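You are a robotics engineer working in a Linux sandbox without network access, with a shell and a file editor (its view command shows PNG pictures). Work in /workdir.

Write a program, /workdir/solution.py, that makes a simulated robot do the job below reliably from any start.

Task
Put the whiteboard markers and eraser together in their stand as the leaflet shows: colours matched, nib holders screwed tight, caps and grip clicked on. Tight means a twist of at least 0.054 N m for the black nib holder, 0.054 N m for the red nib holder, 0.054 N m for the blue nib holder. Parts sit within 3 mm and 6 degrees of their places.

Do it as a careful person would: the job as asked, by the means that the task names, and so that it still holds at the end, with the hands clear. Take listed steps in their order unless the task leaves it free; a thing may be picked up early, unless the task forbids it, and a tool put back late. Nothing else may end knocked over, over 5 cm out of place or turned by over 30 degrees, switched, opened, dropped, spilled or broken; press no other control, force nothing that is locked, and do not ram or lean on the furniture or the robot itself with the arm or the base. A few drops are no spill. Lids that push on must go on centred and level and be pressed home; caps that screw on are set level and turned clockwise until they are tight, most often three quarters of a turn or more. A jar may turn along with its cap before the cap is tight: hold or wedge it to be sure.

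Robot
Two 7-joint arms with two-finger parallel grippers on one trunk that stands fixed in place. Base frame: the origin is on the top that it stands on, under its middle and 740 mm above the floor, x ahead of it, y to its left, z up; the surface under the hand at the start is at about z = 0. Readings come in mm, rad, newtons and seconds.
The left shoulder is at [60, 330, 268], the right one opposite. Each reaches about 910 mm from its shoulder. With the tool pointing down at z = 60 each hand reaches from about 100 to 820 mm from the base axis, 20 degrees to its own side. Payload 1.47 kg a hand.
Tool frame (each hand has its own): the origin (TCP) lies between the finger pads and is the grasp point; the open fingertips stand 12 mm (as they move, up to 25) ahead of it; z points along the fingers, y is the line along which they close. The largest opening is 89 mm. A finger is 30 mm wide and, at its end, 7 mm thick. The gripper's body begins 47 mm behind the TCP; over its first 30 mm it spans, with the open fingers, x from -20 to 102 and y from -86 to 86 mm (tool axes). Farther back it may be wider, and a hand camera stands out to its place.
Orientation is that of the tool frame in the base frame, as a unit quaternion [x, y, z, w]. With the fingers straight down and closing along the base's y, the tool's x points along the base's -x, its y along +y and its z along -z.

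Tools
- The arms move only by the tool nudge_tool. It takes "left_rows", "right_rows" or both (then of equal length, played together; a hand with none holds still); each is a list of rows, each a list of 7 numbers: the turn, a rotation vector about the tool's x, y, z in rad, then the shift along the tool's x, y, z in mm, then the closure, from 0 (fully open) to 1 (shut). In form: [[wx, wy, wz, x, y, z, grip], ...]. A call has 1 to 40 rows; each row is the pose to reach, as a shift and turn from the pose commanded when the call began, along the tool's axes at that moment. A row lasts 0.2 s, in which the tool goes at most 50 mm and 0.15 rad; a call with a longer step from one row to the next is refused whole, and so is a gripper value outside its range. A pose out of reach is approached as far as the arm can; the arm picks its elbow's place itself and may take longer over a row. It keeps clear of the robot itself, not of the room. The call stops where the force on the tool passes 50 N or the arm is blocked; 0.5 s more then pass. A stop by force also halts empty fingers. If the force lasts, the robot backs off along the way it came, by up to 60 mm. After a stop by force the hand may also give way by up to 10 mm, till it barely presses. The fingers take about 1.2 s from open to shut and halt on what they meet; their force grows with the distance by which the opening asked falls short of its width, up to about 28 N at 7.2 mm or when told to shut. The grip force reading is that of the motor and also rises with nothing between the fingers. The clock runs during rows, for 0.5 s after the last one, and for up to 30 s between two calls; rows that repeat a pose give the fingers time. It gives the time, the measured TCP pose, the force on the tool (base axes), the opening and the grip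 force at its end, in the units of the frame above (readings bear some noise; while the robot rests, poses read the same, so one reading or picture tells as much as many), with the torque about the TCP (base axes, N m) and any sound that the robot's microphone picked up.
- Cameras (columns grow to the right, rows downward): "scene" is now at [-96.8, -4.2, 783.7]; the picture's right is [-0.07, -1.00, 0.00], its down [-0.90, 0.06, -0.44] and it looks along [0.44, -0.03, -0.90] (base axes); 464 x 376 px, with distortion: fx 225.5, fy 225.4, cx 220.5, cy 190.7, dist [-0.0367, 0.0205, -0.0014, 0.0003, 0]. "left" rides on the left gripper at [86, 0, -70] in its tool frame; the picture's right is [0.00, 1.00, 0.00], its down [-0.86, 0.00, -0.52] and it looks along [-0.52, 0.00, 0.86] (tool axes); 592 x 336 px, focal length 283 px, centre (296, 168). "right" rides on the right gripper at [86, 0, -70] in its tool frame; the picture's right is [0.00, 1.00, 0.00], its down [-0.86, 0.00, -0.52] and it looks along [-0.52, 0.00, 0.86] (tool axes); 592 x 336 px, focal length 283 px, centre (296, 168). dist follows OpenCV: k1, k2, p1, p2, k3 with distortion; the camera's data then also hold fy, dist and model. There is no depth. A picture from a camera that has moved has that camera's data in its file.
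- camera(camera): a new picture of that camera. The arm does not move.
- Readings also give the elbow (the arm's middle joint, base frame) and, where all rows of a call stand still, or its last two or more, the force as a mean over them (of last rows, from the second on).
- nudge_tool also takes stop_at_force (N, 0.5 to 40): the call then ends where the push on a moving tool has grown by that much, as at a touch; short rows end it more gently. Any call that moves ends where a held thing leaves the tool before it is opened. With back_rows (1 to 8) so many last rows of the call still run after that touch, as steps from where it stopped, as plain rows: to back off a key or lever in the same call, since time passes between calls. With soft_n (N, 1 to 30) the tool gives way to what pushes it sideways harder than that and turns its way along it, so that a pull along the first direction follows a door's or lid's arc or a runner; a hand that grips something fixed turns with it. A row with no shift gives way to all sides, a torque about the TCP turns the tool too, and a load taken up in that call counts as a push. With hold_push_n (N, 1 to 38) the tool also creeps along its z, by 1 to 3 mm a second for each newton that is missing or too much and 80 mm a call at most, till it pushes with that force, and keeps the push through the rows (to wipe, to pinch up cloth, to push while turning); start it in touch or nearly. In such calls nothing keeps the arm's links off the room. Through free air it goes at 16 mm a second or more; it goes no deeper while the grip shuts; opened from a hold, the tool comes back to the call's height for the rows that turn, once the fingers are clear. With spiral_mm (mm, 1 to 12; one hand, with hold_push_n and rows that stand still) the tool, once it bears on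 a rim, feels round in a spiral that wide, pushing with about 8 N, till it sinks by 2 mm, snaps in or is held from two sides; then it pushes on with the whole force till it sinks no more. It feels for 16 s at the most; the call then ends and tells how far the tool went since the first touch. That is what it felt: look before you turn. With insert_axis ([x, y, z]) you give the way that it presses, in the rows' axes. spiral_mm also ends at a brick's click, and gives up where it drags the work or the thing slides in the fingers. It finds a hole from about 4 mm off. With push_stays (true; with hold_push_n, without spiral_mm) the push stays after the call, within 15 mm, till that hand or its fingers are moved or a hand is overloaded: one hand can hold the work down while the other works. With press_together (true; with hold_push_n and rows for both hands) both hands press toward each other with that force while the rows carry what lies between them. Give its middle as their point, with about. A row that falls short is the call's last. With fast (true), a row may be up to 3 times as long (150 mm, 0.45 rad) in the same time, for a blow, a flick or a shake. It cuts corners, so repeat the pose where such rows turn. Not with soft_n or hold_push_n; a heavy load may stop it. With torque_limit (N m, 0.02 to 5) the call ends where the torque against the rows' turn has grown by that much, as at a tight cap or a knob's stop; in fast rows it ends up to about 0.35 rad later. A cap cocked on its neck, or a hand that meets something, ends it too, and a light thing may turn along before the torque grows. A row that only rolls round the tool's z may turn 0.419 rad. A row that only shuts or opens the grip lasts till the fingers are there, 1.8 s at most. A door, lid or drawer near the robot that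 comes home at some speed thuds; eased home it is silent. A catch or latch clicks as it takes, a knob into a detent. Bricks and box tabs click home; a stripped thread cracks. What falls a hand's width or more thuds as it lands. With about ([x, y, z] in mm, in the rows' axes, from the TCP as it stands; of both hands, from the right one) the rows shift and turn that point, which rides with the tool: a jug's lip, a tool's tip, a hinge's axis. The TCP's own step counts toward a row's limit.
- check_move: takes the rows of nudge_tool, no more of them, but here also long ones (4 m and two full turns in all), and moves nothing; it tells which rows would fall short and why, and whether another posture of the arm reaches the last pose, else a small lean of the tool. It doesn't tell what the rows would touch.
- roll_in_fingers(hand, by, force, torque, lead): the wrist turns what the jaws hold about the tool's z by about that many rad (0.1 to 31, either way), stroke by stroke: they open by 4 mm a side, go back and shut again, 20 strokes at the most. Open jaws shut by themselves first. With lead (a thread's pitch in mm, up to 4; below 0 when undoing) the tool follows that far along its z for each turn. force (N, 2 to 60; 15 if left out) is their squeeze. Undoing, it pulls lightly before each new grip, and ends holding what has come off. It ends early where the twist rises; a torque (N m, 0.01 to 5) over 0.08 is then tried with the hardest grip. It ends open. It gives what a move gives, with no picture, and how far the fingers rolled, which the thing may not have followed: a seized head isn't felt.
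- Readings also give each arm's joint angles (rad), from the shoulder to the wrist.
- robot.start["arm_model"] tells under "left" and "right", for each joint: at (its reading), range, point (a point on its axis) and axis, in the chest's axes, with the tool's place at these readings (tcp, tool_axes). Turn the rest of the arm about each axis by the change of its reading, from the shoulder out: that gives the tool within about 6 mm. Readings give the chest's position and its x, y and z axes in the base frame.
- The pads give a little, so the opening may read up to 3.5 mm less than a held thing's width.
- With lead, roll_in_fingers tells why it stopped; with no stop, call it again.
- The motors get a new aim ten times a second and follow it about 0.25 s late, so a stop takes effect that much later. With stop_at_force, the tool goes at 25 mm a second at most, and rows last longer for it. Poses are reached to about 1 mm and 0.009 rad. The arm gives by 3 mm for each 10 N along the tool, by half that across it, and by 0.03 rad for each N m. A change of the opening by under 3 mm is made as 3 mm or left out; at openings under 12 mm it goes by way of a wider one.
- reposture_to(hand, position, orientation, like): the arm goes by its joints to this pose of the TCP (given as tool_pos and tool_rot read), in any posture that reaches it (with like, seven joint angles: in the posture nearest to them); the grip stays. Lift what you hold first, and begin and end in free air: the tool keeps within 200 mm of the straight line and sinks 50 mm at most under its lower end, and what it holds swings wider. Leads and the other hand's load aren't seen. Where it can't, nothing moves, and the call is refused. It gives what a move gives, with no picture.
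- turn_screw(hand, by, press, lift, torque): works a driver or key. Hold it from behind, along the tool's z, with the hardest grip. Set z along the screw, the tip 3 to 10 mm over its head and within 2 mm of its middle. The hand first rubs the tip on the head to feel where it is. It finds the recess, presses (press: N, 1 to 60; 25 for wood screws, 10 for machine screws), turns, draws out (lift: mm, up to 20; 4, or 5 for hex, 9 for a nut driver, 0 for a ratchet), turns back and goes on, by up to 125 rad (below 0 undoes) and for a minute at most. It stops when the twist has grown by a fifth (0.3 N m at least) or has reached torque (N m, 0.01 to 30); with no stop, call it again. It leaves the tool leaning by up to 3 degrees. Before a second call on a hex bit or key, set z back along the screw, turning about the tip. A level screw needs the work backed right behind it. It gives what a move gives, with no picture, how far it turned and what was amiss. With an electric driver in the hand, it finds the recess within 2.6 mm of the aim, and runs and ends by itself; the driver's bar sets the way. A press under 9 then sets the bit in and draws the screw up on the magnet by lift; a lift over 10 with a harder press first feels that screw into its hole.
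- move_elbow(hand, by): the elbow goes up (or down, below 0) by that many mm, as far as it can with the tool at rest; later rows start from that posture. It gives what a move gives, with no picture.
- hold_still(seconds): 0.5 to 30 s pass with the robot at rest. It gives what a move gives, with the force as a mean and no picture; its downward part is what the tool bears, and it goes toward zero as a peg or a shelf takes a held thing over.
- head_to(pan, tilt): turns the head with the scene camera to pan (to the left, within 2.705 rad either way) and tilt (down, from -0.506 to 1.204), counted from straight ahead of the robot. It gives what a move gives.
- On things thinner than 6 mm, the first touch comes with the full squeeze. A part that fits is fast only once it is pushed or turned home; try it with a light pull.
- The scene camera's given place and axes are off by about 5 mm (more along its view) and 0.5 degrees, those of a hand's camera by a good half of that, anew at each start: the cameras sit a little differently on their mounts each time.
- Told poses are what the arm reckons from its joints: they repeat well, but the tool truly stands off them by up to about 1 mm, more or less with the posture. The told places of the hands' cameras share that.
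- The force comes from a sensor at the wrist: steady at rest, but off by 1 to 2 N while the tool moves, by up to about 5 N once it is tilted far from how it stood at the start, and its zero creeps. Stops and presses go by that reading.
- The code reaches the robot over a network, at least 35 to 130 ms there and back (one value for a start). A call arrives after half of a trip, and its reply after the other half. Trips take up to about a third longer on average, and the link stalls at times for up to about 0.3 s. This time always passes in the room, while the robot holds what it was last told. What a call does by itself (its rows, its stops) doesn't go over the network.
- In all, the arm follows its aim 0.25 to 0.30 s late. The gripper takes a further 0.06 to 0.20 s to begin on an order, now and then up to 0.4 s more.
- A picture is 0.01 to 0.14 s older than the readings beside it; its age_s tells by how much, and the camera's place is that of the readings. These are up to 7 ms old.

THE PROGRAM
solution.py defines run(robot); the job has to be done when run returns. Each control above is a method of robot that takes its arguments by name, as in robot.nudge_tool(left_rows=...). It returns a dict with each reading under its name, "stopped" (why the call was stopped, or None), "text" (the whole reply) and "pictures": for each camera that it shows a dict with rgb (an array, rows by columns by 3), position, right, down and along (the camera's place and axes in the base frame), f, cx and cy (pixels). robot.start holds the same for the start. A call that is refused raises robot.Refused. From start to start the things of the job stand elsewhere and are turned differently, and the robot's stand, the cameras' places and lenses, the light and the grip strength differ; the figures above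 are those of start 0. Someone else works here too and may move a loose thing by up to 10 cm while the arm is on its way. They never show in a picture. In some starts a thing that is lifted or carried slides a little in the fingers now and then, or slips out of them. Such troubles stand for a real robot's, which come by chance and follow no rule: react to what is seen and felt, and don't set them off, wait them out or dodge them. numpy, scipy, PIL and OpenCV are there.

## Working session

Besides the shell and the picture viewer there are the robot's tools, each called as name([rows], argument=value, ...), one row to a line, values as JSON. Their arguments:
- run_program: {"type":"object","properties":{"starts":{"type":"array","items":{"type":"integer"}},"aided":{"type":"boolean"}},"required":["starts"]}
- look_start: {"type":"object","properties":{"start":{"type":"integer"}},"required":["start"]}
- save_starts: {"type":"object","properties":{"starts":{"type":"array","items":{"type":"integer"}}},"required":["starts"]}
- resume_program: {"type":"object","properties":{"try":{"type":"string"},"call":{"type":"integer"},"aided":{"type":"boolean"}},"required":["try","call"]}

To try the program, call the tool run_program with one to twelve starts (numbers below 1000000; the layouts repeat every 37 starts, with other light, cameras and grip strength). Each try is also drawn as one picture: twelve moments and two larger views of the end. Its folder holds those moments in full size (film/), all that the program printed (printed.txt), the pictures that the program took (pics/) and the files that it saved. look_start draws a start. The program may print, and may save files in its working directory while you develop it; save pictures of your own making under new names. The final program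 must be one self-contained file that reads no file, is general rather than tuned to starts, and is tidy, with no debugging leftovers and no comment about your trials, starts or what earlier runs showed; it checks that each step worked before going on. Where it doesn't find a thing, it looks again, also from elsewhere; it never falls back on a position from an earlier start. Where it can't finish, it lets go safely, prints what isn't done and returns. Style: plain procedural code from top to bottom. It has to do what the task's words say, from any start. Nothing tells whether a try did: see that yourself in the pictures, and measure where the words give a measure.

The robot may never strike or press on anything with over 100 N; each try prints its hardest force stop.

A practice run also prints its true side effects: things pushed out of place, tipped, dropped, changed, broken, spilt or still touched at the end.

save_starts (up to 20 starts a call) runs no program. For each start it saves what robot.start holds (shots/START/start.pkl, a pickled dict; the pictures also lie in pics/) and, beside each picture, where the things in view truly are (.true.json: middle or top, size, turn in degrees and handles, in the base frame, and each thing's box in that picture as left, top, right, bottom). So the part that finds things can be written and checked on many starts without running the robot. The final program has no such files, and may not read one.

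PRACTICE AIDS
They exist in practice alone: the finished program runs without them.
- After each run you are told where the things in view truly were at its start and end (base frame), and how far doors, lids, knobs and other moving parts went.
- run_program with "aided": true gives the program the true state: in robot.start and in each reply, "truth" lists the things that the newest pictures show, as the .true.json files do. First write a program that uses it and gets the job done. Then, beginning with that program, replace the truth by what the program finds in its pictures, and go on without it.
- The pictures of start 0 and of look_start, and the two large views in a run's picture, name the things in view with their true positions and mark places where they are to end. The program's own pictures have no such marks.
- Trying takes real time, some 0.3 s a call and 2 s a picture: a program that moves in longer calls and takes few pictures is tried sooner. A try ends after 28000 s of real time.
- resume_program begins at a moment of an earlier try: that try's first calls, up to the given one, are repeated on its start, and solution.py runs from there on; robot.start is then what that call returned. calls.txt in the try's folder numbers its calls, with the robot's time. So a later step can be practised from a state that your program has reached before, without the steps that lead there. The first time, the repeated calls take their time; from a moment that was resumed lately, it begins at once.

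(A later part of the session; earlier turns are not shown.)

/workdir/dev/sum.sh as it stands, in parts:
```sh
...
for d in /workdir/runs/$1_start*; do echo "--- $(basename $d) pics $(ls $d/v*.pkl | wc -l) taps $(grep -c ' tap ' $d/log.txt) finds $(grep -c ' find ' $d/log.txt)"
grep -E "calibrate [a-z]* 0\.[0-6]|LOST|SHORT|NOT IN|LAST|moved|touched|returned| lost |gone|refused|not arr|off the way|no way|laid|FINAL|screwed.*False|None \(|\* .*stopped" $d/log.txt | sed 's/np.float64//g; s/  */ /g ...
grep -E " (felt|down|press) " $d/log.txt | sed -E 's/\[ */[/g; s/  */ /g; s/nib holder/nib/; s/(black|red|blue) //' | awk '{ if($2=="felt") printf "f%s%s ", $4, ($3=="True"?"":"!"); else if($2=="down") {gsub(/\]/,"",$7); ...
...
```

View /workdir/view/a.png

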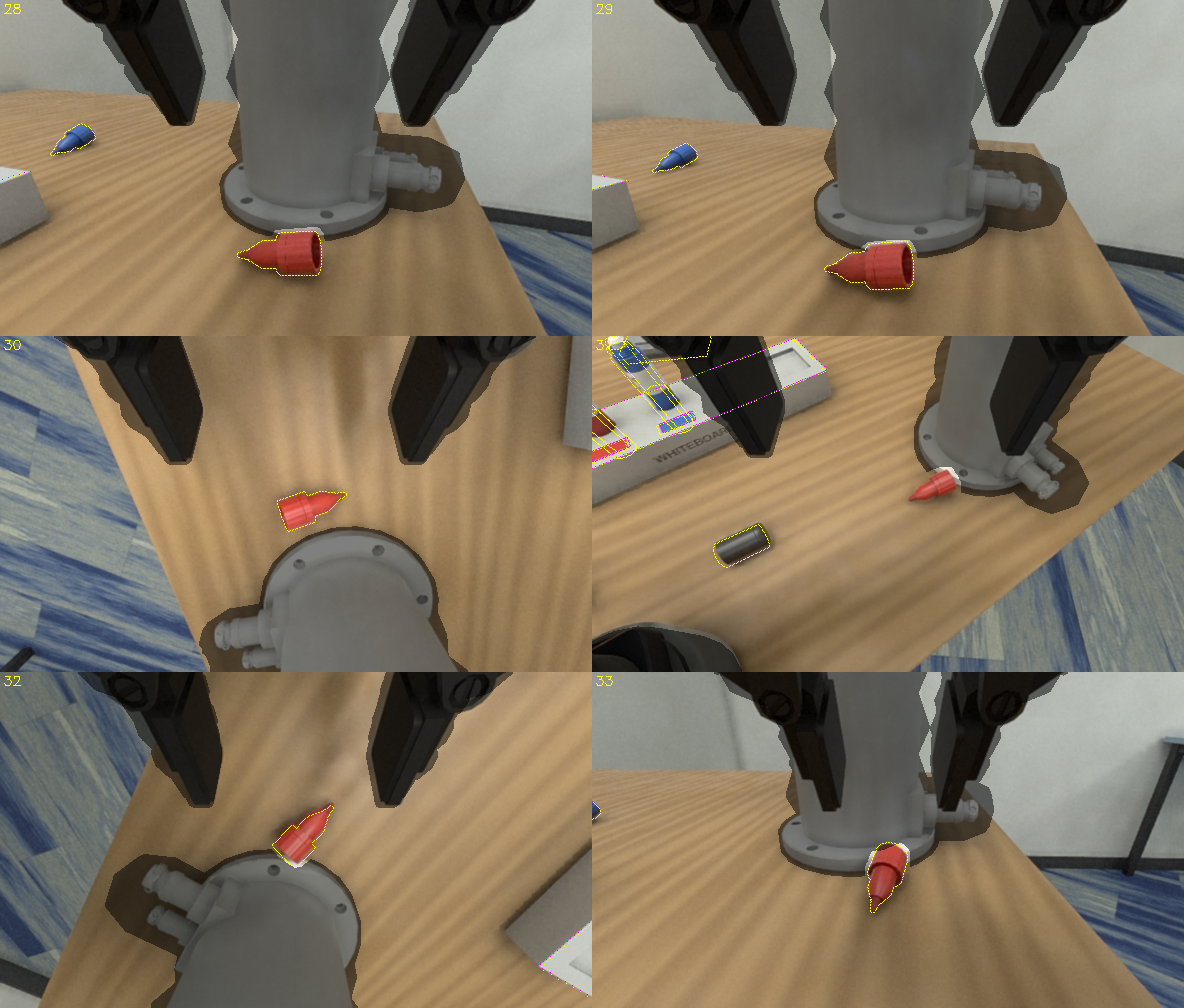

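```bash
cd /workdir; sed -n 60,150p src/10_geometry.py; grep -n "def strain" -A14 src/10_geometry.py; grep -n "def pointing_down" -A5 src/10_geometry.py; ls dev/exp_* 
```

```text
# Balls that cover the right arm: link, x, y, z, radius. The left arm is its mirror image.
ARM_BALLS = np.array([
    [0, 0, 0, -225, 52], [0, 0, 0, -180, 49], [0, 0, 0, -135, 49], [0, 0, -8, -90, 48],
    [0, 0, -18, -45, 45], [0, 0, -10, 0, 48], [1, 0, 70, 0, 50], [1, 0, 80, 60, 42],
    [1, 0, 70, 125, 50], [1, 0, 10, 130, 50], [1, 0, 0, 180, 46], [2, 0, 0, -70, 46],
    [2, 22, 14, -38, 45], [2, 52, 20, 0, 47], [3, 0, -60, 0, 48], [3, -38, -72, 36, 42],
    [3, -77, -66, 76, 46], [3, -77, -5, 85, 47], [3, -77, 0, 150, 43], [4, 0, 0, -150, 42],
    [4, 0, -22, -110, 40], [4, 0, -50, -72, 32], [4, 0, -58, -36, 32], [4, 0, -48, 0, 40],
    [5, 0, 0, 0, 41], [5, -40, 0, 0, 41], [5, -76, 0, 0, 44], [5, -76, 0, 45, 44],
    [5, -76, 0, 82, 46]], float)
# Balls that cover the gripper's body and camera, in the tool frame: x, y, z, radius.
PALM_BALLS = np.array([[0, -22, -72, 31], [0, 22, -72, 31], [0, -15, -112, 38], [0, 15, -112, 38],
                       [-38, 0, -92, 23], [-38, 0, -110, 23], [58, 0, -98, 14], [93, 0, -82, 20]], float)
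FULLY_OPEN = 88.7
LINK_MARGIN, MAST_MARGIN, BODY_MARGIN = 15, 12, 26  # kept to the things, to the mast and to the arms
CAUTIONS = (1.0, 0.73, 0.45)  # the shares of these margins that are tried in turn where room is short
UP = np.array([0.0, 0, 1])
CAMERA, CAMERA_TILT = (86, 0, -70), 0.66  # a hand camera's place, and its best line of sight from the tool's z
NEAR, FAR = 330, 540  # how far off a camera places a part well, and how far off it still finds it
WELL_CALIBRATED = 0.8
MIDDLE = np.array([330.0, 0, 0])  # of the space in which both arms work

# ------------------------------------------------------------------------------ how things are held

ALL_ROUND = np.arange(24) * np.pi / 12
# Spots at which a part is tried on a rim, from the middle outward, and at which a thread is made to catch.
RIM_TAPS = np.array([(0.72 * k ** 0.5 * np.cos(2.4 * k), 0.72 * k ** 0.5 * np.sin(2.4 * k)) for k in range(24)])
THREAD_TAPS = np.array([(0, 0)] + [(radius * np.cos(angle), radius * np.sin(angle))
                                   for radius, stride in ((1.7, 5), (3.3, 3)) for angle in ALL_ROUND[::stride]])
TAP_SPREAD = {"cartridge": 1.25, "nib holder": 2.4, "cap": 2.4, "pad": 1, "grip": 1}
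# So far off its seat, across and along the line of the fingers, a part surely lands on the rim.
ON_RIM = {"nib holder": (10, 0), "pad": (0, 5), "grip": (0, 5)}
HOVER, WAITS_ABOVE, FINGER_GAP, TABLE_GAP = 70, 18, 14, 1.8
# How far from a part's lower end the fingers begin, if it is taken lying.
FINGER_FOOT = {"barrel": 48, "cartridge": 60, "nib holder": -2, "cap": 2.5, "pad": 6.5, "grip": 5}
# For a part that is taken standing: the height of the grasp on it, and its depth in the fingers.
UPRIGHT_GRASP = {"barrel": (62, 24), "cartridge": (81, 8), "nib holder": (9, 7), "cap": (26, 10)}
# For a round part that lies: penalty, the camera's heading from the part's upper end, lean. The
# fingers lean toward the lower end, so that they still point down when the part has been stood up.
LYING_GRASPS = ((0.0, np.pi, 0.62), (0.2, np.pi, 0.45), (0.6, np.pi, 0.25), (0.8, 0, -0.9), (1.0, np.pi, 0),
                (1.2, 0, -0.65), (2.0, 0, -0.35))

# ------------------------------------------------------------------------- what the program knows

now = {}      # the latest readings
opening = {}  # hand -> the opening that was last asked of it
held = {}     # hand -> (name of the part, its pose in the tool frame)
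girth = {}    # hand -> the opening at which it gripped that part
things = {}   # name -> pose
room = {}     # table (outline) and wall (solid)
trust = {}    # name -> how good the sighting of a loose part was, from 0 to 1
last_seen = {}  # name -> where a thing that is missing was last
let_go_at = {}  # part -> where its middle was when it last left the fingers
seated = []   # the parts that have been put in their seats
done = []     # the parts that are fast in their seats
oriented = {}  # cap or block -> how clearly its lower end was told from the upper one
sounds = []   # what was heard since the last part was taken
shunned = []  # the plans that the arms could not carry out
slots = {}    # part -> its place in the rack
racked = []   # the parts that still stand in the rack
tints = {}    # slot of the rack -> the sum of the colours that were seen in it
taken_upright = set()  # the parts that stood on end when they were last taken
mounting = {}  # camera -> correction of its told pose
calibration = dict.fromkeys(HANDS, 0.5)  # hand -> the share of the fingers' outline that bore this correction out
balance = {}  # camera -> colour gains
chance = np.random.default_rng(0)


def kind_of(name):
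    return name.split(" ", 1)[1] if name.startswith(COLOURS) else name


def colour_of(name):
    return {"pad": "plain", "grip": "green"}.get(name, name.split(" ")[0])


def length_of(name):
    kind = kind_of(name)
    return PROFILE[kind][-1][-1][0] if kind in PROFILE else BLOCK[kind][2]


def thickness_of(name):
    kind = kind_of(name)
    return 2 * PROFILE[kind][0][0][1] if kind in PROFILE else BLOCK[kind][1]


# --------------------------------------------------------------------------------------- geometry

def rotation_z(angle):
    c, s, o = np.cos(angle), np.sin(angle), np.zeros(np.shape(angle))
    return np.stack([c, -s, o, s, c, o, o, o, o + 1], -1).reshape(np.shape(angle) + (3, 3))
314:def strain(hand, many):
315-    """How awkward postures are: near the joints' ends, twisted, stretched, or with a low elbow."""
316-    used = (2 * many - LOWEST - HIGHEST) / (HIGHEST - LOWEST)
317-    elbow_height = forward(hand, many)[0][:, 3, 2]
318-    return ((used ** 6).sum(1) + 0.15 * (used[:, [0, 2, 4]] ** 2).sum(1) + ((565 - elbow_height) / 220) ** 2
319-            + np.clip(0.5 - many[:, 5], 0, 1) + 2 * np.clip(1.15 - many[:, 3], 0, 1))
320-
321-
197:def pointing_down(point, heading, lean=0.0):
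198-    """A tool pose whose camera faces the heading; the fingers lean that way by lean."""
199-    return frame(point, rotation_z(heading) @ rotation_y(-lean) @ np.diag([-1.0, 1, -1]))
200-
201-
202-def is_upright(pose):
dev/exp_bar.py
dev/exp_bar2.py
dev/exp_block.py
dev/exp_block2.py
dev/exp_drop.py
dev/exp_guard.py
dev/exp_nib.py
dev/exp_probe.py
dev/exp_rake.py
```

```bash
cd /workdir; cat dev/exp_guard.py dev/exp_probe.py dev/exp_rake.py; grep -rl "check_move" dev runs/*/calls.txt 2>/dev/null | head; grep -n "def postures" -A45 src/10_geometry.py | cut -d- -f2- | head -60
```

```text
def run(robot):
    ROBOT[0] = robot
    get_bearings(robot)
    for centre, R, tag, azs in (((-2, 0), 45, "mast", (1.57, -1.57, 0.6, -0.6)), ((60, 330), 65, "lfoot", (-1.2, 0.0)), ((60, -330), 65, "rfoot", (1.2, 0.0))):
      for az in azs:
        for lean, sign in ((0.7, 1), (1.0, -1)):
            out = np.array([np.cos(az), np.sin(az), 0])
            def pose(r):
                p = np.array([*centre, 0]) + r * out
                head = az + np.pi if sign > 0 else az
                t = pointing_down(p, head, sign * lean) @ shift(z=-fingertips(0))
                return shift(z=22 - carry(t, box((-15, 15), [0], [fingertips(0)]))[:, 2].min()) @ t
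            plan = easiest(HANDS, [[shift(z=40) @ pose(R + 60), pose(R + 60)]], 0, margin=12)
            if not plan:
                note(tag, az, lean, "no plan"); continue
            hand = plan[1]
            set_fingers(robot, hand, 0)
            if not arrive(robot, plan):
                continue
            settle(robot, hand, pose(R + 60), stop_at_force=4)
            here = tool_of(hand); goal = pose(R + 4)
            mv = carry(inverse(here), goal[:3, 3])
            r = ask(robot, "check_move", **{hand + "_rows": [row(hand, move=mv * k / 28) for k in range(1, 29)]})
            note("   check", r and r["text"][:300].replace("\n", " "))
            glide(robot, hand, goal, 2.5, stop_at_force=4)
            t = tool_of(hand); b = hand_balls(0); P = carry(t, b[:, :3])
            g = gaps(P, np.vstack([MAST, FEET])) - b[:, 3:4]
            corners = carry(t, box((-15, 15), [0], [fingertips(0)]))
            note(tag, az, sign * lean, hand, "short", (t - goal)[:3, 3], "gaps", g.min(0)[:9], "ball", g.min(1).argmin(), "corner r-R", np.linalg.norm(corners[:, :2] - centre, axis=1) - R, corners[:, 2], now["stopped"])
            glide(robot, hand, pose(R + 60)); glide(robot, hand, plan[3][0])

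def run(robot):
    now.update({k: v for k, v in robot.start.items() if k != "pictures"})
    hand = min(HANDS, key=lambda h: tool_of(h)[2, 3]); opening[hand] = 0
    gate = tool_of(hand); out = []
    wide = STEP
    pts = [(x, y) for x in np.arange(-3, 4) * wide for y in np.arange(-3, 4) * wide]
    pts.sort(key=lambda p: np.hypot(*p))
    for x, y in pts[:37]:
        settle(robot, hand, shift(x, y, TOP) @ gate, 0.3)
        a = tool_of(hand); f = force_on(hand)
        free = glide(robot, hand, shift(x, y, -DEPTH) @ gate, 1.5, stop_at_force=3)
        d = (tool_of(hand) - gate)[:3, 3]
        note("probe", (a - gate)[:2, 3], d, free, force_on(hand) - f); out.append(d)
        glide(robot, hand, shift(z=TOP - d[2]) @ tool_of(hand))
    np.save("probes.npy", np.array(out))

def T(name):
    return [np.round(t["centre"], 1) for t in TRUTH[0] or [] if truth_name(t["name"]) == name]


def corner(robot, name, spot, toward, far):
    """lay the part at spot, across 'toward', and push it"""
    find(robot, [name])
    for _ in range(3):
        plan = plan_move(name)
        if plan and pick_up(robot, name, plan): break
        find(robot, [name])
    hand = plan[1]; grasp = held[hand][1]; h = heading_of(toward) + np.pi / 2
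    tools = [shift(z=0.5) @ lying(name, spot, h + t) @ inverse(grasp) for t in (0, np.pi)]
    plan = easiest([hand], [[shift(z=HOVER) @ t, t] for t in tools], thickness_of(name) + FINGER_GAP, caution=0.45)
    if not plan: note("cannot corner", name); lay_down(robot, hand); return False
    arrive(robot, plan); glide(robot, hand, plan[3][1], 3, stop_at_force=3)
    release(robot, hand, plan[3][1] @ grasp, plan[3][0])
    start = np.array([*spot[:2], 3]) - toward * (thickness_of(name) / 2 + 24)
    tools = [lowered(pointing_down(start, heading_of(toward) + t, l) @ shift(z=-fingertips(0)), name, 3) for t, l in ((np.pi / 2, 0), (-np.pi / 2, 0), (0, 0.5), (np.pi, -0.5), (np.pi, -0.9))]
    plan = easiest(HANDS, [[shift(z=50) @ t, t, shift(*(toward * (far + 8))) @ t] for t in tools], 0, [name], 0.45)
    if not plan: note("cannot push", name); return False
    hand = plan[1]; set_fingers(robot, hand, 0); arrive(robot, plan); glide(robot, hand, plan[3][1], 5, stop_at_force=3)
    glide(robot, hand, shift(*(toward * (far + 22))) @ plan[3][1], 2, stop_at_force=1.5)
    glide(robot, hand, plan[3][1], 5); glide(robot, hand, plan[3][0]); things[name] = shift(*(toward * far)) @ things[name]
    lose_track(name)
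    return True


def free_it(robot, name):
    for k in range(6):
        if not find(robot, [name]): note("NOT FOUND"); return
        note("FREE", name, middle_of(name), T(name))
        plan = plan_move(name)
        if plan and k:
            if pick_up(robot, name, plan):
                lay_down(robot, plan[1]); note("FREED", name); return
        else:
            note("  has grasp" if plan else "  no grasp"); rake_out(robot, name)


def run(robot):
    ROBOT[0] = robot
    get_bearings(robot)
    S = things["stand"]
    if corner(robot, "blue cap", carry(S, (20, -38 - 10.5 - 45, 0)), S[:3, 1], 45): free_it(robot, "blue cap")
    S = things["stand"]
    if corner(robot, "black nib holder", carry(S, (20, -38 - 10.5 - 45, 0)), S[:3, 1], 45): free_it(robot, "black nib holder")
    S = things["stand"]
    if corner(robot, "grip", carry(S, (20, -38 - 22 - 45, 0)), S[:3, 1], 45): free_it(robot, "grip")
    d = np.array([np.cos(0.9), -np.sin(0.9), 0])
    if corner(robot, "red nib holder", d * (45 + 10.5 + 70), -d, 70): free_it(robot, "red nib holder")
    if corner(robot, "black cap", d * (45 + 10.5 + 70), -d, 70): free_it(robot, "black cap")
dev/exp_guard.py
runs/003_start2/calls.txt
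runs/027_start8/calls.txt
runs/031_start31/calls.txt
285:def postures(hand, pose, reserve=0.12):
    """The postures that reach a pose, in closed form for each angle of the last joint."""
    q7 = np.radians(np.arange(-174, 175, 2.0))
    wrist_axes = pose[:3, :3] @ FLANGE @ rotation_z(-q7)
    wrist = carry(pose, -OFFSETS[7]) - wrist_axes @ OFFSETS[6] - SHOULDER[hand]
    upper_arm, forearm = OFFSETS[2] + OFFSETS[3], OFFSETS[4]
    a, b = np.linalg.norm(upper_arm), np.linalg.norm(forearm)
    bend = ((wrist ** 2).sum(1) - a * a - b * b) / (2 * a * b)
    q4 = np.arccos(np.clip(bend, -1, 1)) + np.arcsin(upper_arm[0] / a) - np.arcsin(forearm[0] / b)
    from_elbow = rotation_y(-q4) @ upper_arm + forearm
    from_wrist = np.einsum("nji,nj->ni", wrist_axes, wrist)
    swing = from_elbow[:, 2] / np.hypot(from_wrist[:, 0], from_wrist[:, 2])
    possible = (bend > -1) & (bend < 0.96) & (abs(swing) < 1)
    found = []
    for wrist_flip in (1, -1):
        q6 = np.arctan2(-from_wrist[:, 0], from_wrist[:, 2]) + wrist_flip * np.arccos(np.clip(swing, -1, 1))
        q6 = wrap(q6, -2.4)
        rolled = np.einsum("nij,nj->ni", rotation_y(q6), from_wrist)
        q5 = wrap(heading_of(from_elbow.T) - heading_of(rolled.T))
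        axes = wrist_axes @ rotation_y(-q6) @ rotation_z(-q5) @ rotation_y(-q4)
        for flip in (1, -1):
            q1 = np.arctan2(flip * axes[:, 1, 2], flip * axes[:, 0, 2])
            q2 = flip * np.arccos(np.clip(axes[:, 2, 2], -1, 1))
            q3 = np.arctan2(flip * axes[:, 2, 1], -flip * axes[:, 2, 0])
            found.append(np.stack([q1, q2, q3, q4, q5, q6, q7], -1)[possible])
    found = np.vstack(found) * JOINT_SIGNS[hand]
    return found[((found > LOWEST + reserve) & (found < HIGHEST - reserve)).all(1)]


def strain(hand, many):
    """How awkward postures are: near the joints' ends, twisted, stretched, or with a low elbow."""
    used = (2 * many - LOWEST - HIGHEST) / (HIGHEST - LOWEST)
    elbow_height = forward(hand, many)[0][:, 3, 2]
    return ((used ** 6).sum(1) + 0.15 * (used[:, [0, 2, 4]] ** 2).sum(1) + ((565 - elbow_height) / 220) ** 2
            + np.clip(0.5 - many[:, 5], 0, 1) + 2 * np.clip(1.15 - many[:, 3], 0, 1))
```

```bash
cd /workdir; grep -v "picture\|follow\|noted\|find\|hollow" runs/031_start31/log.txt | sed 's/np.float64//g; s/  */ /g' | cut -c1-330 | head -40
```

```text
 0.0 calibrate left 0.97 [-1.28 -0.62 1.02]
 0.0 calibrate right 0.95 [ 2.6 -1.95 -3.36]
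 0.0 leaflet 0.81
 9.6 search stand 0.99 [276. 64.] [array([0.99, 1. , 1. ])]
 9.6 search rack 0.90 [348. 228.] [array([0.86, 0.98, 0.83])]
 48.2 mast 1.57 0.7 no plan
 48.2 mast 1.57 1.0 no plan
 48.2 mast -1.57 0.7 no plan
 48.2 mast -1.57 1.0 no plan
 59.6 check right hand would fall short: row 21, 22, 23, 24, 25, 26, 27, 28 (row 21: the arm would meet the robot's body; short by 4.0 mm and 0.0 rad; no clear posture reaches the last pose from here)
 63.8 mast 0.6 0.7 right short [14.73 10.75 -0.05] gaps [ 73.66 12.69 21.26 25.33 585.39 162.01 196.65 293.29 325.94] ball 24 corner r-R [10.77 33.75] [41.22 21.94] None
 73.2 check right hand would fall short: row 23, 24, 25, 26, 27, 28 (row 23: the arm would meet the robot's body; short by 4.0 mm and 0.0 rad; no clear posture reaches the last pose from here)
 77.7 mast 0.6 -1.0 right short [11.6 7.6 -0.17] gaps [ 71.93 13.97 20.14 37.68 571.78 161.34 182.54 294.68 329.45] ball 11 corner r-R [25.85 9.76] [21.89 47.21] None
 104.3 check left hand would fall short: row 21, 22, 23, 24, 25, 26, 27, 28 (row 21: the arm would meet the robot's body; short by 4.0 mm and 0.0 rad; no clear posture reaches the last pose from here)
 108.5 mast -0.6 0.7 left short [ 15.23 -10.35 -0.15] gaps [ 73.84 12.82 21.43 25.82 586.05 292.95 325.68 161.98 196.8 ] ball 8 corner r-R [10.91 33.79] [41.26 21.86] None
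 117.9 check left hand would fall short: row 23, 24, 25, 26, 27, 28 (row 23: the arm would meet the robot's body; short by 4.0 mm and 0.0 rad; no clear posture reaches the last pose from here)
 122.5 mast -0.6 -1.0 left short [11.9 -8.3 0.33] gaps [ 72.1 14.73 20.83 37.69 571.1 295.2 329.84 161.74 182.79] ball 27 corner r-R [26.62 10.41] [22.33 47.58] None
 124.8 lfoot -1.2 0.7 no plan
 131.7 check left hand would fall short: row 24, 25, 26, 27, 28 (row 24: the arm would meet the robot's body; short by 4.0 mm and 0.0 rad; no clear posture reaches the last pose from here)
 136.5 lfoot -1.2 -1.0 left short [ 3.67 -11.02 -0.27] gaps [127.89 118.86 112.34 89.73 604.14 33.91 52.66 385.73 420.64] ball 8 corner r-R [23.73 7.5 ] [21.72 46.95] None
 138.5 lfoot 0.0 0.7 no plan
 138.5 lfoot 0.0 1.0 no plan
 156.6 check right hand would fall short: row 22, 23, 24, 25, 26, 27, 28 (row 22: the arm would meet the robot's body; short by 3.0 mm and 0.0 rad; no clear posture reaches the last pose from here)
 160.9 rfoot 1.2 0.7 right short [ 6.13 14.66 -0.25] gaps [141.47 121.64 130.8 109.63 606.54 376.26 415.17 35.63 52.66] ball 8 corner r-R [ 8.47 31.55] [40.89 21.72] None
 171.8 check right hand would fall short: row 24, 25, 26, 27, 28 (row 24: the arm would meet the robot's body; short by 4.0 mm and 0.0 rad; no clear posture reaches the last pose from here)
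 176.5 rfoot 1.2 -1.0 right short [ 4.37 11.02 0.03] gaps [127.98 118.96 112.44 89.68 604.16 385.51 420.48 34.25 53. ] ball 24 corner r-R [23.9 7.75] [22.06 47.33] None
 186.5 check right hand would fall short: row 17, 18, 19, 20, 21, 22, 23, 24, 25, 26, 27, 28 (row 17: the arm would meet the robot's body; short by 4.0 mm and 0.0 rad; no clear posture reaches the last pose from here)
 190.1 rfoot 0.0 0.7 right short [27.39 0.4 -0.25] gaps [318.4 291.01 299.38 280.3 690.82 557.64 596.67 46.17 63.91] ball 24 corner r-R [19.94 42.92] [41.01 21.74] None
 200.3 check right hand would fall short: row 18, 19, 20, 21, 22, 23, 24, 25, 26, 27, 28 (row 18: the arm would meet the robot's body; short by 4.0 mm and 0.0 rad; no clear posture reaches the last pose from here)
 204.0 rfoot 0.0 -1.0 right short [23.82 -0.2 -0.37] gaps [325.26 294.65 304.83 285.76 675.79 558.23 598.37 46.76 64.48] ball 8 corner r-R [36. 19.71] [21.6 46.79] None
```

```bash
cd /workdir; wc -l src/*
```

```text
    21 src/05_debug.py
   321 src/10_geometry.py
   131 src/20_clearance.py
   223 src/30_motion.py
   365 src/40_vision.py
   442 src/45_recognition.py
   242 src/50_planning.py
   465 src/60_skills.py
    94 src/70_job.py
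  2304 total
```

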